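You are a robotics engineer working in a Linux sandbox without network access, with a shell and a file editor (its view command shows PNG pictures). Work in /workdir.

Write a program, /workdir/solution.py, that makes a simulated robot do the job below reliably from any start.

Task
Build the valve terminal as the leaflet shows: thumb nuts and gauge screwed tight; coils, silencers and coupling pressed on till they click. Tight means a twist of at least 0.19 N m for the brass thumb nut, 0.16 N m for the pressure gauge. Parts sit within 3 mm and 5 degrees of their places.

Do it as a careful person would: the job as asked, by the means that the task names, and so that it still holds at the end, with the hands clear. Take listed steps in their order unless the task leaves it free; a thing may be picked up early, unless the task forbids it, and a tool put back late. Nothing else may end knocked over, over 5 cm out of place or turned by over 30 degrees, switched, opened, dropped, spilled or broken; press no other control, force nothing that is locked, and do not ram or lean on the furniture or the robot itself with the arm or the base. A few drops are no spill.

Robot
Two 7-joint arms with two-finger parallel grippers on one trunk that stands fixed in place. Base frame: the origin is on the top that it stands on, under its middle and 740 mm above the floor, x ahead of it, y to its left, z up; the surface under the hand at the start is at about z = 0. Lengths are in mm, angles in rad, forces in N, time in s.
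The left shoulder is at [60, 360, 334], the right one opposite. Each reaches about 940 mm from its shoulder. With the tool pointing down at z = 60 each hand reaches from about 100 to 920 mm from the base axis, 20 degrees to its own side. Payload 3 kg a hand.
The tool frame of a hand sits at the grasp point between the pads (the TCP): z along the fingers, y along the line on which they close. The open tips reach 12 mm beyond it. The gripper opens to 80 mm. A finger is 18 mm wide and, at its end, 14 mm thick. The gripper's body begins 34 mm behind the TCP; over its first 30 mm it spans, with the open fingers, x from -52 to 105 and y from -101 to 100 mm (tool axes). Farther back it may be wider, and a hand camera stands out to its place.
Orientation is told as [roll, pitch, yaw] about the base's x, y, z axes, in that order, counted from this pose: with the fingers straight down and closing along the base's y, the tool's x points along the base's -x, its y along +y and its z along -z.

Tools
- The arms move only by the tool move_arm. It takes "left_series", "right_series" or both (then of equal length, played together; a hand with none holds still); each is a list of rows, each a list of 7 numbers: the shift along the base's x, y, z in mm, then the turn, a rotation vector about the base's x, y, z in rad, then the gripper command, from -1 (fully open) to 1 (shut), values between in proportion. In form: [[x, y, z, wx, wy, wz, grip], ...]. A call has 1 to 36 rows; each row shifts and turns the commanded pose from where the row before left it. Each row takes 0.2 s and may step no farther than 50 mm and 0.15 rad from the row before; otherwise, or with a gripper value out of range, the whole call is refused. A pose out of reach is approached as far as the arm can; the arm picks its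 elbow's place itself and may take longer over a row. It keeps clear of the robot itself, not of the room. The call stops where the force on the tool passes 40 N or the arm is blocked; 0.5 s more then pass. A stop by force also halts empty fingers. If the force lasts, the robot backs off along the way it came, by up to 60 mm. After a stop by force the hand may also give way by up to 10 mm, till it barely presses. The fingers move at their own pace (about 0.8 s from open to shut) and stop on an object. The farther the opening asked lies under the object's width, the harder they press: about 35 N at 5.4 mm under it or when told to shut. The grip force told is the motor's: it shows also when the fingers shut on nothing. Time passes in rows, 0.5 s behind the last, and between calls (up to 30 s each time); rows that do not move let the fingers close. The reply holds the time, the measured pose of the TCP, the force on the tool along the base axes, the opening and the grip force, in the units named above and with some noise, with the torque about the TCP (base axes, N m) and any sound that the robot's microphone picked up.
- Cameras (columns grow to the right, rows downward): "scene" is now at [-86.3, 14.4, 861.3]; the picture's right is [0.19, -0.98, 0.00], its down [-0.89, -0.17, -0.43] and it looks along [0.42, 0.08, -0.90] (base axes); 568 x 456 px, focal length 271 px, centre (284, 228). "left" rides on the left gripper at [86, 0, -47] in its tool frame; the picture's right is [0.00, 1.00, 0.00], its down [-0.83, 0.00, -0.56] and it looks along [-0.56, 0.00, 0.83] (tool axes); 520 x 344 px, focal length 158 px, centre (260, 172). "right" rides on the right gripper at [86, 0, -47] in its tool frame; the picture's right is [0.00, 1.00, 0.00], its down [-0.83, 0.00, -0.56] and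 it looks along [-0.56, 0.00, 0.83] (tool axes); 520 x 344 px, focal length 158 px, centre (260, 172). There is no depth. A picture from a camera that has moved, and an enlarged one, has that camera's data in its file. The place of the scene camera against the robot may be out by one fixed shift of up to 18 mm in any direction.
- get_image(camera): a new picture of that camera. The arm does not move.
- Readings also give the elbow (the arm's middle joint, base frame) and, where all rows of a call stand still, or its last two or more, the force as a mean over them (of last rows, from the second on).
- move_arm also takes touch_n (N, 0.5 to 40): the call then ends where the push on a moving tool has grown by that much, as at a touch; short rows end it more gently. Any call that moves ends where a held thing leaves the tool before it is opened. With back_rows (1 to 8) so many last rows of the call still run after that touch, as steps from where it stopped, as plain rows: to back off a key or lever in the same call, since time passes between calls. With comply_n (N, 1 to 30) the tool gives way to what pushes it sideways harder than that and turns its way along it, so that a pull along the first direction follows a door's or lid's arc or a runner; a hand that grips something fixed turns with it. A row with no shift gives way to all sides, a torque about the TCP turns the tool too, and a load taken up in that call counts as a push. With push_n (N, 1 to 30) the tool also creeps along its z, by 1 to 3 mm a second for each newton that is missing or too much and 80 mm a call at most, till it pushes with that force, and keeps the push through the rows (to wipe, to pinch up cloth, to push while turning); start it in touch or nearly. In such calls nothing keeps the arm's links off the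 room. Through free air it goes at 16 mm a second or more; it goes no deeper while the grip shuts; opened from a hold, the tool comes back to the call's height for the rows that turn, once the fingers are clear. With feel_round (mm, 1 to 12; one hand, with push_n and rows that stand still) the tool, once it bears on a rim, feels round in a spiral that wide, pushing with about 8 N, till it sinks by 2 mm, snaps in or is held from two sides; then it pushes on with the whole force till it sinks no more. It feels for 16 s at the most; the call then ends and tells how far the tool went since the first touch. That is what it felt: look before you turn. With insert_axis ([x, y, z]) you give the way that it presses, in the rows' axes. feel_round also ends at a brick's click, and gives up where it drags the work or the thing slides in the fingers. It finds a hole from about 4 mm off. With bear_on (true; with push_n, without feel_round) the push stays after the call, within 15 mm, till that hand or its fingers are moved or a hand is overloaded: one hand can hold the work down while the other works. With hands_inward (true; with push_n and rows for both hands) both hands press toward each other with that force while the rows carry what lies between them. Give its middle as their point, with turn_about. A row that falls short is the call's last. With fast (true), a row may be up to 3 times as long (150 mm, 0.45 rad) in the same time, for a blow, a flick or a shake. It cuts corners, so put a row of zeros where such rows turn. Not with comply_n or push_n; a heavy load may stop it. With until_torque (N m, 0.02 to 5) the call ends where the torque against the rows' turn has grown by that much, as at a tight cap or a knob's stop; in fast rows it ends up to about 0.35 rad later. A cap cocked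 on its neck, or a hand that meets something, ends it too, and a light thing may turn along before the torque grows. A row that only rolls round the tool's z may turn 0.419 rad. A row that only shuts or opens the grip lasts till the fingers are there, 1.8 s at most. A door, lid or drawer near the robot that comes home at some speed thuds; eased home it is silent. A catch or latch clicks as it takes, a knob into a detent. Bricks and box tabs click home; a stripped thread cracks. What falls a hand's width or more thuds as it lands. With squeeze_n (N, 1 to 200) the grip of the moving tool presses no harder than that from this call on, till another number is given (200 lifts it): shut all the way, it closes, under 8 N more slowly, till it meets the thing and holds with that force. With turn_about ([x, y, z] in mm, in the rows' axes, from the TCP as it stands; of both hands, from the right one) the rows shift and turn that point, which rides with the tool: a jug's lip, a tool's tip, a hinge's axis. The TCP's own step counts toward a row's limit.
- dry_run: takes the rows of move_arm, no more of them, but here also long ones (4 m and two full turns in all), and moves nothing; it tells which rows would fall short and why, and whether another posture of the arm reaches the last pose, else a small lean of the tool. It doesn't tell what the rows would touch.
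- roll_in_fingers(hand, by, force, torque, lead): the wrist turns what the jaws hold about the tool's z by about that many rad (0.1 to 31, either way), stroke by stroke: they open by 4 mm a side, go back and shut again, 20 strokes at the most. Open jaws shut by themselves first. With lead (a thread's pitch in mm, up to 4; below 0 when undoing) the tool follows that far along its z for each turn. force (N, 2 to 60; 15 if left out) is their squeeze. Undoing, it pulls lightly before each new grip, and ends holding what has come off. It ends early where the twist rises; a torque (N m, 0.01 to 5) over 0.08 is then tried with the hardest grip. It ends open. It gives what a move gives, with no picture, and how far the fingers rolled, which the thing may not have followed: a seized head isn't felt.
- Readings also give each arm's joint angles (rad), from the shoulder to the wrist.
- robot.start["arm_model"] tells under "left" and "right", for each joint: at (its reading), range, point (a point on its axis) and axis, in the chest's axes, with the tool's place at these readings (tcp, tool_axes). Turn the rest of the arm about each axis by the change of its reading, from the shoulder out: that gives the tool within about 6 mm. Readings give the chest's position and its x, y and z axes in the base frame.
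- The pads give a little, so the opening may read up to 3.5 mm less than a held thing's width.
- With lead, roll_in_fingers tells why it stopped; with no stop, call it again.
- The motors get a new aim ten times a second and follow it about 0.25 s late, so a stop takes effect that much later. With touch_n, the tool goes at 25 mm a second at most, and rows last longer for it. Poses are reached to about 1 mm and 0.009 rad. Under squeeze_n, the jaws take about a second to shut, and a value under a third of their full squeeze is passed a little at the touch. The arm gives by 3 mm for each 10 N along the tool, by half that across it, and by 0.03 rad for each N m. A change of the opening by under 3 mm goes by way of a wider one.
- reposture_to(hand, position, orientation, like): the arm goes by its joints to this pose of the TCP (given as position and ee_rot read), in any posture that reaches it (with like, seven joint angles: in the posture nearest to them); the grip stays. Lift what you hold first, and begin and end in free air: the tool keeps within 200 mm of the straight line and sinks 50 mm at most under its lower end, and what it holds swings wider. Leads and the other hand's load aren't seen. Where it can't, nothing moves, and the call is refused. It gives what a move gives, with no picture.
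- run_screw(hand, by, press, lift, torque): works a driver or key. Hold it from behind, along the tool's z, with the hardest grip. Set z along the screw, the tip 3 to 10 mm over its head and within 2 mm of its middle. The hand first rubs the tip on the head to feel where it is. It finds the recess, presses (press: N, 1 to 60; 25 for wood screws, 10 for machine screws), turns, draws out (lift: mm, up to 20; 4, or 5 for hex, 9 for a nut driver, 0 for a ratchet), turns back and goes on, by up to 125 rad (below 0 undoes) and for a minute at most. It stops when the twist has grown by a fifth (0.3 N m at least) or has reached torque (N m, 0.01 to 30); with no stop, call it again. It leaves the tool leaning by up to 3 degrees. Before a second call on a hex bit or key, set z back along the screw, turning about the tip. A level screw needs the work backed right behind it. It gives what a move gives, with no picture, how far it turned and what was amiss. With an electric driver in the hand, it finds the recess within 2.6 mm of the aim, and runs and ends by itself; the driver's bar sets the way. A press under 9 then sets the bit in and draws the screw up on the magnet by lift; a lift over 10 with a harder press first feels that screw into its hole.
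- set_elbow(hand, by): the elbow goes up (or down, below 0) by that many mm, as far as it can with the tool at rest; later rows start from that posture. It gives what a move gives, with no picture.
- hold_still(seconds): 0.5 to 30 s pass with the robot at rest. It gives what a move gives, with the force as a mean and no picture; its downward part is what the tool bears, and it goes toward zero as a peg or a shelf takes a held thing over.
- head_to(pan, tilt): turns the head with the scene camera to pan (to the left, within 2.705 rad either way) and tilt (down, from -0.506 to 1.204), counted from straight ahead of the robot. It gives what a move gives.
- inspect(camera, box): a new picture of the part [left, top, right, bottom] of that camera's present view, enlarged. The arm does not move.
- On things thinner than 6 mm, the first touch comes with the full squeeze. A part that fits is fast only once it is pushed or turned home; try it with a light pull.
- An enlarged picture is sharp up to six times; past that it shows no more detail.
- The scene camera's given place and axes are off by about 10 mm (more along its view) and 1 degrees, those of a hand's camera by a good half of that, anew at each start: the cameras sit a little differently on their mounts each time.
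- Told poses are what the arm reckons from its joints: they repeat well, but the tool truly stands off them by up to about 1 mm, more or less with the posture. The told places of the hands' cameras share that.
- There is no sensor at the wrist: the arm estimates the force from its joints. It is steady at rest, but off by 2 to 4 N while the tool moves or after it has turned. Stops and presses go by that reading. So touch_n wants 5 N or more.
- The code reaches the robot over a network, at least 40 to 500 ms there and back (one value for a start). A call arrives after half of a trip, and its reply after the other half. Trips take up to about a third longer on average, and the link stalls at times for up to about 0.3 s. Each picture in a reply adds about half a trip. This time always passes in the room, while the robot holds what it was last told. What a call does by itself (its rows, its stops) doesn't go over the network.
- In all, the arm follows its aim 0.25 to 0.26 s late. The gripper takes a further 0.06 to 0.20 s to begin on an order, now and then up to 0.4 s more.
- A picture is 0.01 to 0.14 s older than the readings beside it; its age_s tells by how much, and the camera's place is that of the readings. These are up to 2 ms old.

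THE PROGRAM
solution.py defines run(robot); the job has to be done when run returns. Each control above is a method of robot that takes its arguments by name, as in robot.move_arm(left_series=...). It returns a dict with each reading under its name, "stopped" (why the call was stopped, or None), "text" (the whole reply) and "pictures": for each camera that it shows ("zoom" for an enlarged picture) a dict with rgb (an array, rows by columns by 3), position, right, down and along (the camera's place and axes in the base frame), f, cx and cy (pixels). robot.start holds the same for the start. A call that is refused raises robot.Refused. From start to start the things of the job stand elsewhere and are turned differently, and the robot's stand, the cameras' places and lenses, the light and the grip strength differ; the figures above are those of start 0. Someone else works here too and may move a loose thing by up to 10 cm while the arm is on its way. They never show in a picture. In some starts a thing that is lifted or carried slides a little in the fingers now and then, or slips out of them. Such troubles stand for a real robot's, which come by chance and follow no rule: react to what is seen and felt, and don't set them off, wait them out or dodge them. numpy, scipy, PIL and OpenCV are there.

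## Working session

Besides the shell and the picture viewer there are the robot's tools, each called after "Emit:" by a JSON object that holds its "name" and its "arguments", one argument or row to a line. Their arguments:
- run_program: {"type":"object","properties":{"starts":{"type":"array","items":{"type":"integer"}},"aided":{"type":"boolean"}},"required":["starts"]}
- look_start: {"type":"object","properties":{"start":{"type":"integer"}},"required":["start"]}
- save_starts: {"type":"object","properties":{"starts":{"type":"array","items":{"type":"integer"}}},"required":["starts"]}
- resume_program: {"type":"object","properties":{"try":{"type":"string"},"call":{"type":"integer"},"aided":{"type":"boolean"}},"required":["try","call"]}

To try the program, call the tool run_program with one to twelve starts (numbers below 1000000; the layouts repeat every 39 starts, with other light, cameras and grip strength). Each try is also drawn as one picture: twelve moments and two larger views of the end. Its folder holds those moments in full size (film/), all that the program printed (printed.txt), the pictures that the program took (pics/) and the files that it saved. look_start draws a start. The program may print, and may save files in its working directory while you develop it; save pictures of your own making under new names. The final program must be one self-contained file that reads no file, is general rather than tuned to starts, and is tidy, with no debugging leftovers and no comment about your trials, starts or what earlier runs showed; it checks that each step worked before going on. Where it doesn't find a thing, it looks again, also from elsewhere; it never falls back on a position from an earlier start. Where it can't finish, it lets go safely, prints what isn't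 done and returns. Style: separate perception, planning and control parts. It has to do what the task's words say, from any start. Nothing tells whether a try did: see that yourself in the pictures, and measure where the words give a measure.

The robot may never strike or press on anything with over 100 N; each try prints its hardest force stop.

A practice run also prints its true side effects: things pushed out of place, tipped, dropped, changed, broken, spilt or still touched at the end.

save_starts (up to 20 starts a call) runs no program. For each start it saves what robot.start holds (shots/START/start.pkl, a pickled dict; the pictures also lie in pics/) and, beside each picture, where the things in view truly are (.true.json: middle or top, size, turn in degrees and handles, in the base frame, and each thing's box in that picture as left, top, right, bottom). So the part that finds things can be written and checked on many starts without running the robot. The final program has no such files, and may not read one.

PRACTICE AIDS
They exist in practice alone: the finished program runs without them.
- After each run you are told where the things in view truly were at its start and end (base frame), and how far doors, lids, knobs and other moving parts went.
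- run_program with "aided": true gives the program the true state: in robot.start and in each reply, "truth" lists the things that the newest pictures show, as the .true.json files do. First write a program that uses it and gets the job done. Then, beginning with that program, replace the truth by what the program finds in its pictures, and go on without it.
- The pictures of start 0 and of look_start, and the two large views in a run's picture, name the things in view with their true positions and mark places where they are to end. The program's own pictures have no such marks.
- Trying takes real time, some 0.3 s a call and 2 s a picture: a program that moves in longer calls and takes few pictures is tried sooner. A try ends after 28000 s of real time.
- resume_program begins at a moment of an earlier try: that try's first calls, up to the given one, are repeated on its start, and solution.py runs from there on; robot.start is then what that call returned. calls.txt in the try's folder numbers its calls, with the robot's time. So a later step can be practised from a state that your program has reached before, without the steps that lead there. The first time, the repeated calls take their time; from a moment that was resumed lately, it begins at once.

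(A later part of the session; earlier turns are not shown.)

```bash
cd /workdir && cat src/f_job.py
```

```text
# ======================================================================================================================
# The job
# ======================================================================================================================

def around(point, reach, height=0.0):
    """The corners of a box on the table round a point."""
    return np.array([*point[:2], height / 2]) + CORNERS * (reach, reach, height / 2)


class Job:
    """Works through the leaflet's steps with one arm at a time, while the other waits at the side."""

    ATTEMPTS = 20

    def __init__(self, robot):
        self.robot, self.scene = robot, Camera(robot, "scene")
        self.arms = {side: Arm(robot, side) for side in SIDES}
        self.arm = self.bench = self.planner = None
        self.aim = self.last_seen = None
        self.thread_left = [step.part.thread for step in STEPS]  # by the count of turns
        self.agenda, self.astray, self.unconfirmed, self.failures = list(agenda()), False, False, 0

    # Getting to know the bench ----------------------------------------------------------------------------------------

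    def overview(self, pan, points):
        self.robot.head_to(pan=pan, tilt=1.2)
        told = camera_pose(self.robot.get_image(camera="scene")["pictures"]["scene"])
        screens = MAST + [each for arm in self.arms.values() for each in arm.links.screens(arm.joints)]
        return self.scene.views(told, points, 4.2, screens)

    def sight_manifold(self):
        """Finds the manifold with the scene camera. Gives it, the head's pan and the views."""
        region = np.array([350, 0, 0]) + CORNERS * (270, 700, 0)
        for pan, yaws in ((0, 3), (0.5, 105), (-0.5, 105)):
            views = self.overview(pan, region)
            manifold = find_manifold(views, region.min(0), region.max(0), 0.03 * np.arange(-yaws, yaws + 1))
            if manifold and manifold.match > 0.5:
                return manifold, pan, views
        raise Mishap("the manifold was not found")

    def calibrate_hand(self, arm, manifold):
        """Finds how a hand's camera sits on its mount. Gives the manifold's pose as that arm measures it, or None."""
        room = Room([Thing(SURROUNDINGS, manifold), usual_leaflet(manifold)])
        top = carried(manifold, MANIFOLD.solids[0].middle + CORNERS * (80, 125, 14))
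        views, sightings = [], []
        for tool in calibration_poses(arm.links, manifold):
            if arm.gets_to(tool, room):
                view, = arm.look(top)
                yaws = bearing(manifold[:3, 0]) + 0.03 * np.arange(-1, 2)
                sighting = find_manifold([view], top.min(0) - 30, top.max(0) + 30, yaws)
                views.append(view)
                if sighting:
                    sightings.append((view, sighting.pose))
        arm.park(room)
        arm.camera.correction, measured = calibrate_closely(views, sightings, manifold) or (np.eye(4), None)
        return measured

    def prepare(self):
        """Parks the arms, calibrates the cameras on the manifold, and takes stock of the bench."""
        for arm in self.arms.values():
            arm.rise(308)
            arm.move(drawn_in(arm.links, arm.aim, 420))
            arm.park(Room([Thing(UNSEEN, pose())]))
        sighting, self.pan, views = self.sight_manifold()
        frames, rough = {}, raised(sighting.pose, -sighting.pose[2, 3])
        for arm in sorted(self.arms.values(), key=lambda arm: arm.links.polar(rough)[0]):
            frame = self.calibrate_hand(arm, next(iter(frames.values()), rough))
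            if frame is not None:
                frames[arm.side] = frame
        if not frames:
            raise Mishap("neither hand's camera made out the manifold")
        self.bench = Bench(frames)
        self.planner = Planner(self.bench)
        self.scene.correction = calibrate(views, [(views[0], sighting.pose)], self.bench.frame, 0.01)[0]
        views = self.overview(self.pan, self.bench.spots)
        behind = around(carried(self.bench.frame, (280, 0, 0)), 280)
        leaflet = find_leaflet(Ground(views, behind.min(0), behind.max(0)), self.bench.frame)
        self.bench.fix(leaflet or usual_leaflet(self.bench.frame))
        self.bench.take_stock(views, self.bench.spots)
        return True

    def use(self, side):
        """Makes one arm, or none, the working one, after parking the one that has worked so far."""
        if self.arm and self.arm.side != side:
            self.arm.park(self.planner.room())
        self.arm = self.arms.get(side)

    def look_over(self, point, heading=0.0):
        """Takes stock round a point with a hand's camera."""
        room, busy = self.planner.room(), self.arm and self.arm.side
        options = [(cost + (side != busy), side, tool) for side, links in self.planner.arms.items()
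                   for cost, tool in itertools.islice(lookouts(links, point * (1, 1, 0), heading, room), 2)]
        self.bench.seen |= norm(self.bench.spots[:, :2] - point[:2], axis=1) < 40
        for _, side, tool in sorted(options, key=lambda option: option[0]):
            self.use(side)
            self.arm.asked = 80.0
            if self.arm.gets_to(tool, room):
                self.bench.take_stock(self.arm.look(around(point, 200, 50), 1.9), around(point, 240))
                return

    def search(self):
        """Looks about ever more widely, pausing after each look. A part that has gone astray is looked for first."""
        if self.astray:
            self.look_over(self.last_seen, heading_of(self.arm.tool))
            self.astray = False
        yield
        if self.last_seen is not None:
            for heading in (PI / 2, -PI / 2):
                self.look_over(self.last_seen, heading)
                yield
            self.use(None)
            self.bench.seen[:] = False
            self.bench.take_stock(self.overview(self.pan, self.bench.spots), self.bench.spots)
            yield
        for heading in (0.0, PI):
            while (spot := blind_spot(self.bench.spots[~self.bench.seen], self.bench.frame)) is not None:
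                self.look_over(spot, heading)
                yield
            self.bench.seen[:] = heading > 0

    # Taking a part ----------------------------------------------------------------------------------------------------

    def choose(self, step, things):
        """A plan for one of the things that the step can use, else for one that is in the way of these."""
        busy, parts = self.arm and self.arm.side, [thing for thing in things if thing.kind in PARTS]
        wanted = [thing for thing in parts if thing.kind is step.part]
        plan = (self.planner.plan(step, list(filter(self.planner.is_urgent, parts)), busy)
                or self.planner.plan(step, wanted, busy) or self.planner.drag(wanted))
        hemmed_in = [thing for thing in self.bench.loose if thing.kind is step.part]
        for reach in (35, 110):
            plan = plan or self.planner.plan(step, [thing for thing in parts if thing.kind is not step.part
                                                    and distance(thing.points(), hemmed_in) < reach], busy)
        if wanted and not plan:
            self.last_seen = wanted[0].middle
        return plan

    def go_above(self, plan):
        self.use(plan.side)
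        self.aim, self.last_seen, self.arm.asked = plan.pick.tool, plan.thing.middle, min(plan.pick.opening, 80.0)
        self.arm.travel(lifted(self.aim, plan.grasp and plan.grasp.load), self.planner.room(), then=[self.aim])

    def approach(self, step):
        """Brings a hand over a part for the step. Gives a plan made from a close look at it, and that look."""
        for _ in self.search():
            for _ in range(4):
                plan = self.choose(step, self.bench.loose)
                if not plan:
                    break
                self.go_above(plan)
                views = self.arm.look(np.vstack([around(plan.thing.middle, 65, 30), plan.thing.points()]))
                plan.thing.match = 0.0
                found = self.bench.take_stock(views, around(plan.thing.middle, 170))
                plan = self.choose(step, [thing for thing in found if norm(thing.middle - plan.thing.middle) < 35])
                if plan and plan.side == self.arm.side:
                    if norm(difference(self.aim, plan.pick.tool)[1]) > 0.15:
                        self.go_above(plan)
                    return plan, views
        raise LookupError(f"no {step.part.name} was found that the hands can take")

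    def drag(self, plan):
        """Presses on a part with the fingertips and draws it over the table."""
        arm, tool = self.arm, plan.pick.tool
        arm.move(lifted(tool), raised(tool, 10))
        arm.settle(raised(tool, 4))
        arm.press(7, 1.4)
        arm.play(between(arm.aim, moved(arm.aim, plan.drag), 5), push_n=7)
        self.bench.loose.remove(plan.thing)
        self.bench.loose.append(Thing(plan.thing.kind, moved(plan.thing.pose, plan.drag)))
        arm.rise()

    def fetch(self, plan, views):
        """Takes up a part, after a last look from just above it."""
        arm, thing = self.arm, plan.thing
        hover = lifted(plan.pick.tool, height=thing.points()[:, 2].max() + 8)
        arm.move(lifted(hover), hover)
        close = arm.look(carried(thing.pose, thing.kind.middle + CORNERS * (thing.kind.size / 2 + 10)))
        latest = fit_resting(close, thing, self.bench.built())
        if latest.match < 0.4 or norm(latest.pose[:3, 3] - thing.pose[:3, 3]) > 3:
            self.bench.loose.remove(thing)
            self.astray = latest.match < 0.7
            self.bench.loose += [] if self.astray else [latest]
            raise Mishap(f"the {thing.kind.name} does not lie as it was seen")
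        change = fit_pose(views + close, latest, ON_LEVEL, self.bench.built(), reach=1.5).pose @ inv(thing.pose)
        if not thing.kind.period and thing.tilt() < 0.3:
            change = pose(carried(change, thing.middle) - thing.middle)
        arm.move(change @ hover)
        arm.settle(change @ plan.pick.tool)
        arm.take(plan.grasp._replace(load=squared(as_held(Thing(thing.kind, change @ thing.pose), arm.tool))))
        self.bench.loose.remove(thing)
        self.failures = 0
        arm.rise()

    # Putting it on ----------------------------------------------------------------------------------------------------

    def check_load(self):
        """Looks how the part sits in the fingers."""
        arm, kind = self.arm, self.arm.load.kind
        if not arm.holds():
            raise Mishap(f"the {kind.name} has left the fingers")
        corners = carried(arm.load.pose, kind.middle + CORNERS * (kind.size / 2 + 8))
        load = fit_load(arm.look(carried(arm.tool, corners)), arm.tool, arm.load)
        if load.match > 0.3:
            arm.grasp = arm.grasp._replace(load=load)

    def carry(self, choose_place, above):
        """Carries the part to just above a place, looking at it on the way and choosing anew if it has slid."""
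        arm = self.arm
        for _ in range(3):
            place, load = choose_place(), arm.load
            if place.tool is None:
                return None
            self.aim = place.tool
            arm.travel(lifted(raised(place.tool, above), load), self.planner.room(), [raised(place.tool, above), place.tool])
            arm.move(raised(place.tool, above + 12))
            self.check_load()
            shift, turn = difference(load.pose, arm.load.pose)
            if norm(shift) < 2 and norm(turn) < 0.05:
                place = place._replace(tool=place.tool @ load.pose @ inv(arm.load.pose))
                arm.settle(raised(place.tool, above), arm.load.pose[:3, 3])
                return place
        raise Mishap(f"the {arm.load.kind.name} keeps sliding in the fingers")

    def set_down(self):
        """Sets the part down in a free place, from which it is easier to take."""
        arm = self.arm
        place = self.carry(lambda: self.planner.resting(arm.side, arm.grasp), 5)
        if not place:
            raise Mishap(f"there is no place to set the {arm.load.kind.name} down")
        arm.press(6, 1.2)
        thing = Thing(arm.load.kind, arm.tool @ arm.load.pose).settled()
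        arm.release(place.opening)
        self.bench.loose.append(thing)
        self.planner.detours.append(thing.kind)
        self.last_seen = thing.middle
        arm.rise()

    def insert(self, step):
        """Pushes the part from just above its seat onto it, or onto the beginning of its thread."""
        arm, part = self.arm, step.part

        def short():
            return (arm.tool @ arm.load.pose)[2, 3] - step.seat[2, 3] - part.thread

        engaged = (part.entry - part.thread) / 2
        room_under_tips = carried(arm.tool, finger_corners(arm.opening))[:, 2].min() - MANIFOLD_TOP - 1.5
        if room_under_tips < short() and not part.clicks:
            arm.play(between(arm.aim, raised(arm.aim, -room_under_tips), 1.4), touch_n=6)
            if short() < engaged:
                return
        clicked, before = False, np.inf
        while not clicked and 1 < short() < before - 1:
            before, clicked = short(), arm.press(8, short() / 12 + 0.8, comply_n=3)
        if not clicked and short() > engaged:
            clicked = arm.press(10, 1, feel_round=3)
        for force in (16, 24, 30) if part.clicks else ():
            if not clicked and short() < engaged:
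                clicked = arm.press(force, 1.5, comply_n=3)
        if not clicked and short() > engaged:
            self.check_load()
        if not clicked and (part.clicks or short() > engaged):
            raise Mishap(f"the {part.name} stays {short():.1f} mm short of its seat")

    def sight_on_seat(self, step):
        """The part as the hand's camera sees it on its seat or on its thread. None if it does not show there."""
        seat, part = self.bench.seat(step, self.arm.side), step.part
        views = self.arm.look(carried(seat, part.middle + CORNERS * (part.size / 2 + 14)))
        return fit_seated(views, Thing(part, seat), [each for each in self.bench.built()
                                                     if each is not self.bench.on_seat(step)])

    def confirm(self, step):
        """Makes sure that the part is on its seat, looking from other sides if need be."""
        arm, seat = self.arm, self.bench.seat(step, self.arm.side)
        self.last_seen, self.astray = seat[:3, 3], True
        arm.rise()
        others = lookouts(arm.links, seat[:3, 3], heading_of(arm.tool) + PI / 2, self.planner.room())
        for _, tool in [(0, arm.aim), *itertools.islice(others, 0, 4, 3)]:
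            if (tool is arm.aim or arm.gets_to(tool, self.planner.room())) and self.sight_on_seat(step):
                self.bench.seated.append(Thing(step.part, raised(seat, step.part.thread)))
                self.astray = self.unconfirmed = False
                return True
        self.unconfirmed = False
        raise Mishap(f"the {step.part.name} is not seen on its seat")

    def put_on(self, step):
        """Gets a part and puts it on. Tells whether it did, or only moved a part to get at it better."""
        if self.unconfirmed:
            return self.confirm(step)
        if not (self.arm and self.arm.grasp):
            plan, views = self.approach(step)
            if not plan.grasp:
                self.drag(plan)
                return False
            self.fetch(plan, views)
        arm, part = self.arm, step.part
        place = arm.load.kind is part and self.failures < 2 and self.carry(
            lambda: self.planner.seating(arm.side, step, arm.grasp), part.entry - part.thread + 5)
        if not place:
            self.set_down()
            return False
        self.insert(step)
        self.unconfirmed = True
        arm.release(place.opening)
        return self.confirm(step)

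    # Screwing ---------------------------------------------------------------------------------------------------------

    def go_to_thread(self, step):
        """Brings open fingers to both sides of the part where it stands on its thread. Gives the way to turn it."""
        stroke, height = self.planner.stroke(step, self.arm and self.arm.side), max(self.thread_left[step.number], 0)
        if not stroke:
            raise LookupError(f"neither hand can turn the {step.part.name}")
        self.use(stroke.side)
        arm, self.aim, self.arm.asked = self.arm, stroke.tool, stroke.opening
        sweep = [moved(stroke.tool, turn=(0, 0, -angle)) for angle in np.linspace(0, stroke.angle, 4)]
        arm.travel(lifted(stroke.tool), self.planner.room(), then=sweep)
        arm.move(raised(stroke.tool, height + 16))
        arm.settle(raised(stroke.tool, height))
        return stroke

    def regrip(self, step, stroke):
        self.arm.regrip(raised(stroke.tool, max(self.thread_left[step.number], 0)), stroke.opening)
        if abs(self.arm.opening - step.part.widths[1]) > 3.5:
            raise Mishap(f"the fingers closed to {self.arm.opening} mm on the {step.part.name}")

    def turn(self, step, angle):
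        advance = angle / (2 * PI) * THREAD_PITCH
        self.arm.screw(angle, np.clip(self.thread_left[step.number], 0, advance))
        self.thread_left[step.number] -= advance

    def tighten(self, step, stroke):
        """Turns the part on till fresh grips keep meeting more than the twist asked. Tells whether they did.

        The pads slip before the thread is harmed. Shutting on the part may ease it, so a turn always comes last.
        """
        firm = 0
        for _ in range(10):
            self.regrip(step, stroke)
            met = self.arm.meets(TIGHT[step.part])
            self.turn(step, min(stroke.angle, 0.15 if met else 0.8))
            firm = firm + 1 if met else max(firm - 0.5, 0)
            if firm >= 2:
                return True
        return False

    def screw(self, step, tight):
        """Screws a part down till it nearly bears on its seat, or till it is tight if asked."""
        part, stroke = step.part, self.go_to_thread(step)
        while (way := self.thread_left[step.number] + (GIVE[part] if tight else -0.3)) > 0.01:
            self.regrip(step, stroke)
            self.turn(step, min(stroke.angle, 2 * PI * way / THREAD_PITCH))
        firm = tight and self.tighten(step, stroke)
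        self.arm.grip(stroke.opening)
        self.arm.rise()
        seen = self.sight_on_seat(step)
        height = max(seen.pose[2, 3] - step.seat[2, 3], 0) if seen else 0
        self.bench.seated[step.number] = Thing(part, raised(self.bench.seat(step, stroke.side), height))
        if height > 1.5:
            self.thread_left[step.number] = height
            raise Mishap(f"the {part.name} stays {height:.1f} mm over its seat")
        if tight and not firm:
            raise Mishap(f"the twist on the {part.name} does not rise to {TIGHT[part]} N m")
        return True

    # The whole --------------------------------------------------------------------------------------------------------

    def recover(self, mishap):
        """Backs away after a mishap, with open fingers unless they still hold their part."""
        print(f"trying again: {mishap}")
        arm = self.arm
        if not arm:
            return
        if self.aim is not None:
            self.planner.setbacks += [(arm.side, self.aim)] * (1 + isinstance(mishap, OutOfReach))
        self.failures += 1
        if arm.grasp and not arm.holds():
            self.last_seen, self.astray = arm.tool[:3, 3], True
        if arm.asked == 0 and not arm.holds():
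            arm.release(arm.opening + 8)
        arm.play(between(arm.aim, lifted(arm.aim, arm.load), 15))

    def persist(self, action, *arguments):
        """Repeats an action until it tells that it has worked."""
        for _ in range(self.ATTEMPTS):
            try:
                if action(*arguments):
                    return
            except (Mishap, self.robot.Refused) as mishap:
                self.recover(mishap)
        raise LookupError("too many attempts have failed")

    def build(self):
        self.persist(self.prepare)
        while self.agenda:
            work, step = self.agenda[0]
            self.last_seen, self.planner.detours = None, []
            if work == PUT_ON:
                self.persist(self.put_on, step)
            else:
                self.persist(self.screw, step, work == TIGHTEN)
            self.agenda.pop(0)

    def withdraw(self):
        """Sets down what the hand may still hold, and parks the arm."""
        if self.arm and self.arm.grasp:
            self.set_down()
        self.use(None)
        return True


def run(robot):
    job = Job(robot)
    for stage in (job.build, lambda: job.persist(job.withdraw)):
        try:
            stage()
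        except (Mishap, LookupError, robot.Refused) as trouble:
            print(f"giving up: {trouble}")
    for work, step in job.agenda:
        print(f"not done: {work} the {step.part.name}")
```

```bash
cd /workdir && cat src/e_control.py
```

```text
# ======================================================================================================================
# Control
# ======================================================================================================================

class Mishap(Exception):
    """Something did not go as it was meant to."""


class OutOfReach(Mishap):
    """An arm cannot get to a pose, though it touches nothing."""


class Camera:
    """One of the robot's cameras. Its correction leads from the pose that it tells to its true one."""

    def __init__(self, robot, name):
        picture = robot.start["pictures"][name]
        self.robot, self.name, self.correction = robot, name, np.eye(4)
        self.focal, self.centre = picture["f"], np.array([picture["cx"], picture["cy"]])
        self.size = np.array(np.shape(picture["rgb"])[1::-1])

    def views(self, told, points, zoom, screens):
        """Pictures, enlarged about so many times or more, that together show the points."""
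        local = carried(inv(told @ self.correction), points)
        pixels = np.clip(self.centre + self.focal * local[:, :2] / np.maximum(local[:, 2:], 1), 0, self.size)
        low, span = pixels.min(0), np.ptp(pixels, axis=0)
        counts = np.maximum(np.ceil(span * zoom / self.size), 1).astype(int)
        half = self.size * np.clip(np.max((span / counts + 4) / self.size), 1 / 6, 1) / 2
        views = []
        for index in np.ndindex(*counts):
            middle = np.clip(low + (np.array(index) + 0.5) * span / counts, half, self.size - half)
            reply = self.robot.inspect(camera=self.name, box=[round(x) for x in (*(middle - half), *(middle + half))])
            views.append(View(reply["pictures"]["zoom"], self.correction, screens))
        return views


class Arm:
    """One arm with its gripper and its camera."""

    NOTCH = np.array([1, 1, 1, 0.0087, 0.0087, 0.0087])  # the finest shifts and turns that the arm makes

    def __init__(self, robot, side):
        self.robot, self.side, self.links, self.camera = robot, side, Kinematics(side), Camera(robot, side)
        self.read(robot.start)
        self.mount = inv(self.tool) @ camera_pose(robot.start["pictures"][side])
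        self.aim, self.asked, self.grasp = self.tool, 80.0, None

    @property
    def load(self):
        return self.grasp.load if self.grasp else None

    def read(self, reply):
        turn = Rotation.from_euler("xyz", reply[self.side + "_ee_rot"]).as_rotvec()
        self.tool = pose(reply[self.side + "_position"], turn) @ tool_pose((0, 0, 0), 0)
        self.joints, self.opening = np.array(reply[self.side + "_joint angles"]), reply[self.side + "_opening"]
        return reply

    def look(self, points, zoom=1.0):
        screens = [(fingers(self.opening) + HAND_BODY[:1], self.tool)]
        return self.camera.views(self.tool @ self.mount, points, zoom, screens)

    def rows(self, tools, openings=()):
        """The rows that lead through the poses, rounded as the robot does, but so that the errors don't add up."""
        totals = np.cumsum([np.concatenate(difference(a, b)) for a, b in zip([self.aim, *tools], tools)], 0)
        steps = np.diff(np.c_[totals[:, :3].round(1), totals[:, 3:].round(3)], axis=0, prepend=0)
        return np.c_[steps, 1 - np.r_[openings, [self.asked] * (len(tools) - len(openings))] / 40].tolist()

    def play(self, tools, openings=(), **options):
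        """One call of move_arm. Its rows count from the aim, the pose that was last commanded."""
        reply = self.read(self.robot.move_arm(**{self.side + "_series": self.rows(tools, openings)}, **options))
        self.aim = self.tool if reply["stopped"] or "push_n" in options else tools[-1]
        return reply

    def follow(self, tools, **options):
        """Goes through closely spaced poses in free air, where the tool stays within a notch of its aim."""
        while tools:
            tools = [each for a, b in zip([self.aim, *tools], tools) for each in between(a, b, 49, 0.147)]
            chunk, tools = tools[:36], tools[36:]
            reply = self.play(chunk, **options)
            shift, turn = difference(self.tool, chunk[-1])
            self.check(reply["stopped"])
            self.aim = moved(self.tool, *np.clip([*shift, *turn], -self.NOTCH, self.NOTCH).reshape(2, 3))
            if norm(shift) > 12 or norm(turn) > 0.06:
                raise OutOfReach(f"the {self.side} arm fell short of {chunk[-1][:3, 3].round()}")

    def check(self, stopped):
        if stopped:
            raise Mishap(f"the {self.side} arm was stopped: {stopped}")

    def move(self, *goals):
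        """Goes straight through poses in free air, leaning the tool where the arm needs that."""
        tools = through(self.aim, goals, 30)
        traced = self.links.trace(self.joints, tools, self.load)
        self.follow(traced.tools if traced else tools)

    def settle(self, goal, point=(0, 0, 0)):
        """Goes to a pose slowly, and then notch by notch till a point in the tool's frame is as near as can be.

        It stops at a touch. That also clears the reading of the force of the error that it gathers on long ways.
        """
        self.follow(between(self.aim, goal, 4), touch_n=8)
        for _ in range(3):
            miss = np.r_[carried(goal, point) - carried(self.tool, point), difference(self.tool, goal)[1]] / self.NOTCH
            steps = np.where(np.abs(miss) > 0.64, np.round(miss) + 0.15 * np.sign(miss), 0) * self.NOTCH
            if not steps.any():
                break
            self.follow([moved(self.tool, steps[:3], steps[3:])], touch_n=8)

    def rise(self, height=CLEAR_HEIGHT):
        """Goes straight up, gently at first, till it clears a height or as far as it can."""
        goal = lifted(self.aim, self.load, height)
        way = goal[2, 3] - self.aim[2, 3]
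        if way > 8:
            with contextlib.suppress(OutOfReach):
                self.move(*(raised(self.aim, step) for step in (4, 15) if step < way), goal)

    def grip(self, opening):
        """Opens or shuts the fingers. A stop by force halts them, so they are told again after one."""
        self.asked = min(opening, 80.0)
        for _ in range(3):
            if not self.play([self.aim])["stopped"]:
                break

    def holds(self):
        return self.grasp is not None and -3.5 < self.opening - self.grasp.width < 2.5

    def take(self, grasp):
        self.grip(0)
        self.grasp = grasp
        if not self.holds():
            raise Mishap(f"the fingers closed to {self.opening} mm instead of {grasp.width} mm")

    def release(self, opening):
        self.grasp = None
        self.grip(opening)

    def press(self, force, seconds, **options):
        """Presses straight down with a force, creeping on till it meets something. Tells whether it clicked."""
        text = self.play([self.aim] * min(int(seconds / 0.2) + 1, 36), push_n=force, insert_axis=[0, 0, -1], **options)["text"]
        return any(line.startswith("heard") and ("snap" in line or "click" in line) for line in text.splitlines())

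    def rolled(self, angle, sink=0.0, pace=0.41):
        count = int(abs(angle) / pace) + 1
        return [moved(self.aim, (0, 0, -sink * k / count), (0, 0, angle * k / count)) for k in range(1, count + 1)]

    def screw(self, angle, sink):
        """Turns what the fingers hold down its thread."""
        self.check(self.play(self.rolled(-angle, sink))["stopped"])

    def meets(self, torque):
        """Whether a slow turn meets a torque at once. Over a longer turn the arm's reading wanders too much to tell."""
        before = heading_of(self.tool)
        stopped = self.play(self.rolled(-0.179, pace=0.03), until_torque=torque)["stopped"]
        if stopped and "torque" not in stopped:
            self.check(stopped)
        return bool(stopped) and wrapped(before - heading_of(self.tool)) < 0.13

    def regrip(self, goal, opening):
        """Opens the fingers, turns the tool back to a pose against the way of screwing, and shuts them."""
        self.asked = 0.0
        tools = [self.aim, *self.rolled(wrapped(heading_of(goal) - heading_of(self.aim) - 2) + 2), goal]
        self.check(self.play([*tools, goal], [opening] * len(tools))["stopped"])

    def reaches(self, tools):
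        samples = [tools[k] for k in np.unique(np.linspace(0, len(tools) - 1, 36).round().astype(int))]
        try:
            return "every row is in reach" in self.robot.dry_run(**{self.side + "_series": self.rows(samples)})["text"]
        except self.robot.Refused:
            return False

    def swing(self, goal, room, then):
        """Goes to a pose by rows, if there is a free way from the present posture. Tells whether it did."""
        ways = routes(self.links, self.joints, self.tool, goal, then, room, max(self.opening, self.asked), self.load)
        for tools, onward in itertools.islice(ways, 3):
            if self.reaches(tools + onward):
                with contextlib.suppress(OutOfReach):
                    self.follow(tools)
                    return True
                break
        return False

    def hop(self, start, end, splits=3):
        """Goes by the joints from one posture to a near one, in ever shorter hops where the robot finds no way."""
        tool = self.links.chain(end)[0] @ tool_pose((0, 0, 0), 0)
        angles = Rotation.from_matrix(tool[:3, :3]).as_euler("xyz")
        try:
            reply = self.read(self.robot.reposture_to(hand=self.side, position=tool[:3, 3].tolist(),
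                                                      orientation=angles.tolist(), like=end.tolist()))
        except self.robot.Refused:
            middle = (start + end) / 2
            return splits > 0 and self.hop(start, middle, splits - 1) and self.hop(middle, end, splits - 1)
        self.aim = self.tool
        self.check(reply["stopped"])
        return True

    def reposture(self, joints, room):
        """Goes to a posture by the joints, if there is a free way. Tells whether it did."""
        for _ in range(2):
            way = joint_route(self.links, self.joints, joints, room, self.opening, self.load)
            if not way:
                break
            if all(map(self.hop, [self.joints, *way], way)):
                return True
        return False

    def gets_to(self, goal, room, then=()):
        """Tries to go to a pose in free air, in a posture from which it gets on through the poses that come then."""
        self.rise()
        nearby = abs(self.links.polar(goal)[1] - self.links.polar(self.tool)[1]) < 1.6
        if nearby and lowest(self.tool, self.load) > CLEAR_HEIGHT - 12 and self.swing(goal, room, then):
            return True
        return any(self.reposture(joints, room) and self.swing(goal, room, then)
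                   for joints in itertools.islice(self.links.arrivals(self.joints, goal, then, self.load), 4))

    def travel(self, goal, room, then):
        if not self.gets_to(goal, room, then):
            raise OutOfReach(f"the {self.side} arm finds no way to {goal[:3, 3].round()}")

    def park(self, room):
        self.rise()
        if not self.reposture(PARKED, room):
            self.travel(self.links.chain(PARKED)[0], room, ())
```

Emit:
{"name": "run_program", "arguments": {
  "starts": [40,51,82,56,42,45,49,53],
  "aided": true
}}

```text
start 40: the program ran to its end; ended at 1410 s after 872 calls; force stops 1, the hardest at 40 N; side effects: none; picture: runs/036_start40/film.png
truly, at the start (base frame, mm): seal plate middle [287.0, 193.0, 12.0], turned -85.0 degrees; solenoid valve middle [234.0, 100.0, 26.0], turned -147.0 degrees; seal plate middle [280.0, 254.0, 12.0], turned -90.0 degrees; solenoid valve middle [410.0, 174.0, 26.0], turned 129.0 degrees; seal plate middle [277.0, 309.0, 12.0], turned -87.0 degrees; blanking block middle [510.0, 205.0, 14.0], turned 27.0 degrees; seal plate middle [280.0, 366.0, 12.0], turned -90.0 degrees; solenoid valve middle [412.0, 294.0, 26.0], turned -149.0 degrees; clamp bar middle [341.0, -162.0, 4.0], turned 180.0 degrees; brass thumb nut middle [160.0, -222.0, 8.0], turned -6.0 degrees; brass thumb nut middle [423.0, -230.0, 8.0], turned -15.0 degrees; valve coil middle [449.0, 53.0, 14.0], turned -123.0 degrees; valve coil middle [487.0, -61.0, 14.0], turned -156.0 degrees; valve coil middle [406.0, 372.0, 14.0], turned 97.0 degrees; pressure gauge middle [382.0, -290.0, 17.0], turned 161.0 degrees; silencer middle [480.0, -123.0, 23.0], turned -117.0 degrees
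truly, at the end (base frame, mm): solenoid valve middle [355.0, 22.0, 57.0], turned -90.0 degrees; solenoid valve middle [355.0, -66.0, 57.0], turned -90.0 degrees; seal plate middle [355.0, -22.0, 30.0], turned 90.0 degrees; blanking block middle [355.0, -22.0, 46.0], turned 90.0 degrees; seal plate middle [355.0, -66.0, 30.0], turned -90.0 degrees; solenoid valve middle [355.0, 66.0, 57.0], turned -90.0 degrees; clamp bar middle [339.0, 0.0, 64.0], turned 90.0 degrees; brass thumb nut middle [339.0, -108.0, 75.0], turned 34.0 degrees; brass thumb nut middle [339.0, 108.0, 75.0], turned -29.0 degrees; valve coil middle [369.0, 66.0, 74.0], turned 57.0 degrees; valve coil middle [369.0, 22.0, 74.0], turned -126.0 degrees; valve coil middle [369.0, -66.0, 74.0], turned 97.0 degrees; pressure gauge middle [287.0, -30.0, 38.0], turned -161.0 degrees; silencer middle [287.0, 90.0, 39.0], turned -109.0 degrees; silencer middle [287.0, -90.0, 39.0], turned 103.0 degrees; hose coupling middle [287.0, 30.0, 33.0], turned -120.0 degrees

start 51: the program ran to its end; ended at 1264 s after 756 calls; force stops 0; side effects: none; picture: runs/036_start51/film.png
truly, at the start (base frame, mm): seal plate middle [289.0, 4.0, 12.0], turned -90.0 degrees; solenoid valve middle [491.0, -54.0, 26.0], turned -25.0 degrees; seal plate middle [280.0, 54.0, 12.0], turned -90.0 degrees; solenoid valve middle [488.0, -244.0, 26.0], turned 170.0 degrees; seal plate middle [274.0, 119.0, 12.0], turned -90.0 degrees; blanking block middle [101.0, 192.0, 14.0], turned 93.0 degrees; seal plate middle [284.0, 168.0, 12.0], turned -85.0 degrees; solenoid valve middle [425.0, -184.0, 26.0], turned 151.0 degrees; clamp bar middle [412.0, -560.0, 4.0], turned -86.0 degrees; brass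 thumb nut middle [417.0, -381.0, 8.0], turned 26.0 degrees; valve coil middle [526.0, 17.0, 14.0], turned -42.0 degrees; valve coil middle [490.0, -151.0, 14.0], turned -163.0 degrees; valve coil middle [121.0, 5.0, 14.0], turned -91.0 degrees; pressure gauge middle [501.0, -470.0, 17.0], turned -31.0 degrees; silencer middle [238.0, -144.0, 23.0], turned -58.0 degrees; silencer middle [243.0, -203.0, 23.0], turned -1.0 degrees
truly, at the end (base frame, mm): solenoid valve middle [355.0, -134.0, 58.0], turned -90.0 degrees; solenoid valve middle [355.0, -178.0, 58.0], turned -89.0 degrees; seal plate middle [355.0, -222.0, 30.0], turned -90.0 degrees; blanking block middle [355.0, -222.0, 46.0], turned 90.0 degrees; seal plate middle [355.0, -266.0, 30.0], turned 91.0 degrees; solenoid valve middle [355.0, -266.0, 57.0], turned -90.0 degrees; clamp bar middle [339.0, -200.0, 64.0], turned -90.0 degrees; brass thumb nut middle [339.0, -308.0, 75.0], turned -121.0 degrees; brass thumb nut middle [339.0, -92.0, 76.0], turned 151.0 degrees; valve coil middle [369.0, -134.0, 74.0], turned -13.0 degrees; valve coil middle [369.0, -178.0, 74.0], turned -163.0 degrees; valve coil middle [369.0, -266.0, 74.0], turned 45.0 degrees; pressure gauge middle [287.0, -230.0, 38.0], turned -67.0 degrees; silencer middle [287.0, -290.0, 39.0], turned -81.0 degrees; silencer middle [287.0, -110.0, 39.0], turned -2.0 degrees; hose coupling middle [287.0, -170.0, 33.0], turned -132.0 degrees

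start 82: the program ran to its end; ended at 1494 s after 919 calls; force stops 0; side effects: none; picture: runs/036_start82/film.png
truly, at the start (base frame, mm): seal plate middle [235.0, 102.0, 12.0], turned -91.0 degrees; solenoid valve middle [497.0, 207.0, 26.0], turned 179.0 degrees; seal plate middle [229.0, 146.0, 12.0], turned -93.0 degrees; solenoid valve middle [337.0, 269.0, 26.0], turned -52.0 degrees; seal plate middle [225.0, 215.0, 12.0], turned -88.0 degrees; blanking block middle [318.0, 135.0, 14.0], turned -87.0 degrees; seal plate middle [230.0, 266.0, 12.0], turned -90.0 degrees; solenoid valve middle [390.0, 86.0, 26.0], turned -175.0 degrees; clamp bar middle [404.0, -295.0, 4.0], turned -94.0 degrees; brass thumb nut middle [42.0, -241.0, 8.0], turned -73.0 degrees; brass thumb nut middle [382.0, -120.0, 8.0], turned -122.0 degrees; valve coil middle [369.0, 3.0, 14.0], turned -121.0 degrees; valve coil middle [114.0, 62.0, 14.0], turned -169.0 degrees; valve coil middle [454.0, -200.0, 14.0], turned -163.0 degrees; pressure gauge middle [331.0, -299.0, 17.0], turned -59.0 degrees; silencer middle [192.0, 19.0, 23.0], turned 121.0 degrees
truly, at the end (base frame, mm): solenoid valve middle [305.0, -78.0, 57.0], turned -90.0 degrees; seal plate middle [305.0, -122.0, 30.0], turned 90.0 degrees; solenoid valve middle [305.0, -166.0, 57.0], turned -90.0 degrees; blanking block middle [305.0, -122.0, 46.0], turned -90.0 degrees; seal plate middle [305.0, -166.0, 30.0], turned -90.0 degrees; solenoid valve middle [305.0, -34.0, 57.0], turned -90.0 degrees; clamp bar middle [289.0, -100.0, 64.0], turned 90.0 degrees; brass thumb nut middle [289.0, -208.0, 75.0], turned -119.0 degrees; brass thumb nut middle [289.0, 8.0, 75.0], turned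 38.0 degrees; valve coil middle [319.0, -78.0, 74.0], turned 15.0 degrees; valve coil middle [319.0, -166.0, 74.0], turned -63.0 degrees; valve coil middle [319.0, -34.0, 74.0], turned -134.0 degrees; pressure gauge middle [237.0, -130.0, 38.0], turned 8.0 degrees; silencer middle [237.0, -10.0, 39.0], turned 143.0 degrees; silencer middle [237.0, -190.0, 39.0], turned -9.0 degrees

start 56: the program ran to its end; ended at 1328 s after 775 calls; force stops 0; side effects: none; picture: runs/036_start56/film.png
truly, at the start (base frame, mm): seal plate middle [280.0, 154.0, 12.0], turned -85.0 degrees; solenoid valve middle [200.0, -39.0, 26.0], turned -18.0 degrees; seal plate middle [285.0, 210.0, 12.0], turned -91.0 degrees; solenoid valve middle [456.0, 278.0, 26.0], turned -135.0 degrees; seal plate middle [276.0, 276.0, 12.0], turned -91.0 degrees; blanking block middle [191.0, 351.0, 14.0], turned 170.0 degrees; seal plate middle [280.0, 316.0, 12.0], turned -90.0 degrees; solenoid valve middle [431.0, 2.0, 26.0], turned 0.0 degrees; clamp bar middle [296.0, -491.0, 4.0], turned -167.0 degrees; brass thumb nut middle [450.0, -299.0, 8.0], turned -91.0 degrees; brass thumb nut middle [145.0, -153.0, 8.0], turned -167.0 degrees; valve coil middle [385.0, 403.0, 14.0], turned -138.0 degrees; valve coil middle [381.0, 222.0, 14.0], turned -85.0 degrees; valve coil middle [156.0, 143.0, 14.0], turned -61.0 degrees; pressure gauge middle [369.0, -286.0, 17.0], turned -144.0 degrees; silencer middle [506.0, -304.0, 23.0], turned 165.0 degrees
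truly, at the end (base frame, mm): solenoid valve middle [355.0, -116.0, 57.0], turned -90.0 degrees; solenoid valve middle [355.0, -28.0, 57.0], turned -90.0 degrees; seal plate middle [355.0, -72.0, 30.0], turned 90.0 degrees; blanking block middle [355.0, -72.0, 46.0], turned 90.0 degrees; seal plate middle [355.0, -116.0, 30.0], turned -90.0 degrees; solenoid valve middle [355.0, 16.0, 57.0], turned -90.0 degrees; clamp bar middle [339.0, -50.0, 64.0], turned 90.0 degrees; brass thumb nut middle [339.0, 58.0, 75.0], turned -88.0 degrees; brass thumb nut middle [339.0, -158.0, 75.0], turned -128.0 degrees; valve coil middle [369.0, -28.0, 74.0], turned 179.0 degrees; valve coil middle [369.0, 16.0, 74.0], turned -55.0 degrees; valve coil middle [369.0, -116.0, 74.0], turned -121.0 degrees; pressure gauge middle [287.0, -80.0, 38.0], turned -106.0 degrees; silencer middle [287.0, 40.0, 39.0], turned 171.0 degrees; silencer middle [287.0, -140.0, 39.0], turned -179.0 degrees; hose coupling middle [287.0, -20.0, 33.0], turned -101.0 degrees

start 42: the program ran to its end; ended at 1066 s after 677 calls; force stops 0; side effects: none; picture: runs/036_start42/film.png
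truly, at the start (base frame, mm): seal plate middle [276.0, 94.0, 12.0], turned -94.0 degrees; solenoid valve middle [249.0, 331.0, 26.0], turned 75.0 degrees; seal plate middle [275.0, 157.0, 12.0], turned -86.0 degrees; solenoid valve middle [189.0, 201.0, 26.0], turned 71.0 degrees; seal plate middle [281.0, 216.0, 12.0], turned -80.0 degrees; blanking block middle [497.0, 328.0, 14.0], turned 34.0 degrees; seal plate middle [275.0, 265.0, 12.0], turned -93.0 degrees; solenoid valve middle [413.0, 206.0, 26.0], turned 177.0 degrees; clamp bar middle [498.0, 35.0, 4.0], turned -97.0 degrees; brass thumb nut middle [444.0, -507.0, 8.0], turned -170.0 degrees; brass thumb nut middle [378.0, -321.0, 8.0], turned -84.0 degrees; valve coil middle [485.0, -164.0, 14.0], turned -63.0 degrees; valve coil middle [180.0, -35.0, 14.0], turned -132.0 degrees; valve coil middle [408.0, 96.0, 14.0], turned -10.0 degrees; pressure gauge middle [170.0, -98.0, 17.0], turned 105.0 degrees; silencer middle [483.0, -215.0, 23.0], turned 45.0 degrees
truly, at the end (base frame, mm): solenoid valve middle [355.0, -166.0, 57.0], turned -91.0 degrees; solenoid valve middle [355.0, -78.0, 57.0], turned -90.0 degrees; seal plate middle [355.0, -166.0, 30.0], turned -90.0 degrees; blanking block middle [355.0, -122.0, 46.0], turned -90.0 degrees; seal plate middle [355.0, -122.0, 30.0], turned 90.0 degrees; solenoid valve middle [355.0, -34.0, 57.0], turned -90.0 degrees; clamp bar middle [339.0, -100.0, 64.0], turned -90.0 degrees; brass thumb nut middle [339.0, 8.0, 75.0], turned -171.0 degrees; brass thumb nut middle [339.0, -208.0, 75.0], turned -95.0 degrees; valve coil middle [369.0, -78.0, 74.0], turned -63.0 degrees; valve coil middle [369.0, -34.0, 74.0], turned -57.0 degrees; valve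 coil middle [369.0, -166.0, 74.0], turned 66.0 degrees; pressure gauge middle [287.0, -130.0, 38.0], turned 157.0 degrees; silencer middle [287.0, -10.0, 39.0], turned 68.0 degrees; silencer middle [287.0, -190.0, 39.0], turned 59.0 degrees; hose coupling middle [287.0, -70.0, 33.0], turned -87.0 degrees

start 45: the program ran to its end; ended at 1601 s after 843 calls; force stops 0; side effects: none; picture: runs/036_start45/film.png
truly, at the start (base frame, mm): seal plate middle [280.0, -2.0, 12.0], turned -90.0 degrees; solenoid valve middle [404.0, 60.0, 26.0], turned 101.0 degrees; seal plate middle [276.0, 66.0, 12.0], turned -99.0 degrees; solenoid valve middle [100.0, -46.0, 26.0], turned 53.0 degrees; seal plate middle [287.0, 115.0, 12.0], turned -87.0 degrees; blanking block middle [141.0, 230.0, 14.0], turned 52.0 degrees; seal plate middle [274.0, 166.0, 12.0], turned -88.0 degrees; solenoid valve middle [393.0, 135.0, 26.0], turned 97.0 degrees; clamp bar middle [432.0, -148.0, 4.0], turned -80.0 degrees; brass thumb nut middle [216.0, -238.0, 8.0], turned -97.0 degrees; brass thumb nut middle [379.0, -381.0, 8.0], turned 100.0 degrees; valve coil middle [299.0, 236.0, 14.0], turned 109.0 degrees; valve coil middle [238.0, -186.0, 14.0], turned -90.0 degrees; valve coil middle [541.0, 138.0, 14.0], turned -2.0 degrees; pressure gauge middle [597.0, -429.0, 17.0], turned 19.0 degrees; silencer middle [333.0, -361.0, 23.0], turned -62.0 degrees
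truly, at the end (base frame, mm): solenoid valve middle [355.0, -178.0, 57.0], turned -90.0 degrees; solenoid valve middle [355.0, -266.0, 57.0], turned -90.0 degrees; seal plate middle [355.0, -266.0, 30.0], turned -90.0 degrees; blanking block middle [355.0, -222.0, 46.0], turned -90.0 degrees; seal plate middle [355.0, -222.0, 30.0], turned 90.0 degrees; solenoid valve middle [355.0, -134.0, 57.0], turned -90.0 degrees; clamp bar middle [339.0, -200.0, 64.0], turned 90.0 degrees; brass thumb nut middle [339.0, -308.0, 75.0], turned -10.0 degrees; brass thumb nut middle [339.0, -92.0, 75.0], turned -50.0 degrees; valve coil middle [369.0, -266.0, 74.0], turned -176.0 degrees; valve coil middle [369.0, -178.0, 74.0], turned -157.0 degrees; valve coil middle [369.0, -134.0, 74.0], turned 28.0 degrees; pressure gauge middle [287.0, -230.0, 38.0], turned -139.0 degrees; silencer middle [287.0, -290.0, 39.0], turned -48.0 degrees; silencer middle [287.0, -110.0, 39.0], turned 106.0 degrees; hose coupling middle [287.0, -170.0, 33.0], turned -2.0 degrees

start 49: the program ran to its end; ended at 1613 s after 865 calls; force stops 1, the hardest at 40 N; side effects: none; picture: runs/036_start49/film.png
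truly, at the start (base frame, mm): seal plate middle [285.0, -103.0, 12.0], turned -88.0 degrees; solenoid valve middle [89.0, -128.0, 26.0], turned -142.0 degrees; seal plate middle [281.0, -50.0, 12.0], turned -103.0 degrees; solenoid valve middle [206.0, 0.0, 26.0], turned -29.0 degrees; seal plate middle [286.0, 19.0, 12.0], turned -97.0 degrees; blanking block middle [386.0, -111.0, 14.0], turned -117.0 degrees; seal plate middle [280.0, 66.0, 12.0], turned -90.0 degrees; solenoid valve middle [408.0, 0.0, 26.0], turned -59.0 degrees; brass thumb nut middle [446.0, -530.0, 8.0], turned 131.0 degrees; brass thumb nut middle [525.0, -571.0, 8.0], turned -48.0 degrees; valve coil middle [441.0, -281.0, 14.0], turned -113.0 degrees; valve coil middle [433.0, -334.0, 14.0], turned -17.0 degrees; valve coil middle [175.0, 61.0, 14.0], turned 73.0 degrees; silencer middle [492.0, -513.0, 23.0], turned -66.0 degrees; silencer middle [183.0, -275.0, 23.0], turned -123.0 degrees; hose coupling middle [476.0, -616.0, 17.0], turned 85.0 degrees
truly, at the end (base frame, mm): solenoid valve middle [355.0, -278.0, 57.0], turned -90.0 degrees; solenoid valve middle [355.0, -234.0, 57.0], turned -90.0 degrees; blanking block middle [355.0, -322.0, 46.0], turned -89.0 degrees; solenoid valve middle [355.0, -366.0, 57.0], turned -90.0 degrees; clamp bar middle [339.0, -300.0, 64.0], turned 90.0 degrees; brass thumb nut middle [339.0, -408.0, 75.0], turned -74.0 degrees; brass thumb nut middle [339.0, -192.0, 75.0], turned -137.0 degrees; valve coil middle [369.0, -234.0, 74.0], turned -114.0 degrees; valve coil middle [418.0, -249.0, 13.0], turned -172.0 degrees; valve coil middle [369.0, -278.0, 74.0], turned -46.0 degrees; silencer middle [492.0, -513.0, 23.0], turned -66.0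 degrees; silencer middle [393.0, 109.0, 23.0], turned -33.0 degrees; hose coupling middle [476.0, -616.0, 17.0], turned 85.0 degrees; valve leaflet middle [577.0, -182.0, 133.0], turned -88.0 degrees
^^^^^^^^^^^^^^^^^
  File "solution.py", line 1776, in hop
    reply = self.read(self.robot.reposture_to(hand=self.side, position=tool[:3, 3].tolist(),
                      ~~~~~~~~~~~~~~~~~~~~~~~^^^^^^^^^^^^^^^^^^^^^^^^^^^^^^^^^^^^^^^^^^^^^^^
                                              orientation=angles.tolist(), like=end.tolist()))
                                              ^^^^^^^^^^^^^^^^^^^^^^^^^^^^^^^^^^^^^^^^^^^^^^^
  File "solution.py", line 2254, in g
    if s.t > s.limit: raise SystemError('dev limit')
                      ^^^^^^^^^^^^^^^^^^^^^^^^^^^^^^
SystemError: dev limit

start 53: the program ran to its end; ended at 1514 s after 882 calls; force stops 1, the hardest at 40 N; side effects: none; picture: runs/036_start53/film.png
truly, at the start (base frame, mm): seal plate middle [277.0, -199.0, 12.0], turned -86.0 degrees; solenoid valve middle [135.0, -106.0, 26.0], turned 73.0 degrees; seal plate middle [279.0, -141.0, 12.0], turned -90.0 degrees; solenoid valve middle [400.0, -21.0, 26.0], turned 59.0 degrees; seal plate middle [285.0, -89.0, 12.0], turned -83.0 degrees; blanking block middle [119.0, -182.0, 14.0], turned -175.0 degrees; seal plate middle [280.0, -34.0, 12.0], turned -90.0 degrees; solenoid valve middle [451.0, -198.0, 26.0], turned 136.0 degrees; clamp bar middle [506.0, -705.0, 4.0], turned -166.0 degrees; valve coil middle [456.0, -426.0, 14.0], turned 95.0 degrees; valve coil middle [372.0, -211.0, 14.0], turned 146.0 degrees; valve coil middle [211.0, -247.0, 14.0], turned -83.0 degrees; silencer middle [464.0, -277.0, 23.0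], turned -146.0 degrees; hose coupling middle [440.0, -481.0, 17.0], turned 84.0 degrees; valve leaflet middle [662.0, -347.0, 133.0], turned -87.0 degrees; cylinder cap middle [430.0, 115.0, 7.0], turned -90.0 degrees
truly, at the end (base frame, mm): solenoid valve middle [355.0, -466.0, 57.0], turned -90.0 degrees; solenoid valve middle [355.0, -378.0, 57.0], turned -90.0 degrees; blanking block middle [355.0, -422.0, 46.0], turned 90.0 degrees; solenoid valve middle [355.0, -334.0, 57.0], turned -89.0 degrees; clamp bar middle [339.0, -400.0, 64.0], turned -90.0 degrees; brass thumb nut middle [339.0, -292.0, 75.0], turned -116.0 degrees; brass thumb nut middle [339.0, -508.0, 75.0], turned 148.0 degrees; valve coil middle [369.0, -378.0, 74.0], turned -57.0 degrees; valve coil middle [369.0, -334.0, 74.0], turned -163.0 degrees; valve coil middle [369.0, -466.0, 74.0], turned 172.0 degrees; pressure gauge middle [287.0, -430.0, 38.0], turned -112.0 degrees; silencer middle [287.0, -310.0, 39.0], turned 11.0 degrees; silencer middle [287.0, -490.0, 39.0], turned 149.0 degrees; hose coupling middle [287.0, -370.0, 33.0], turned 129.0 degrees
```

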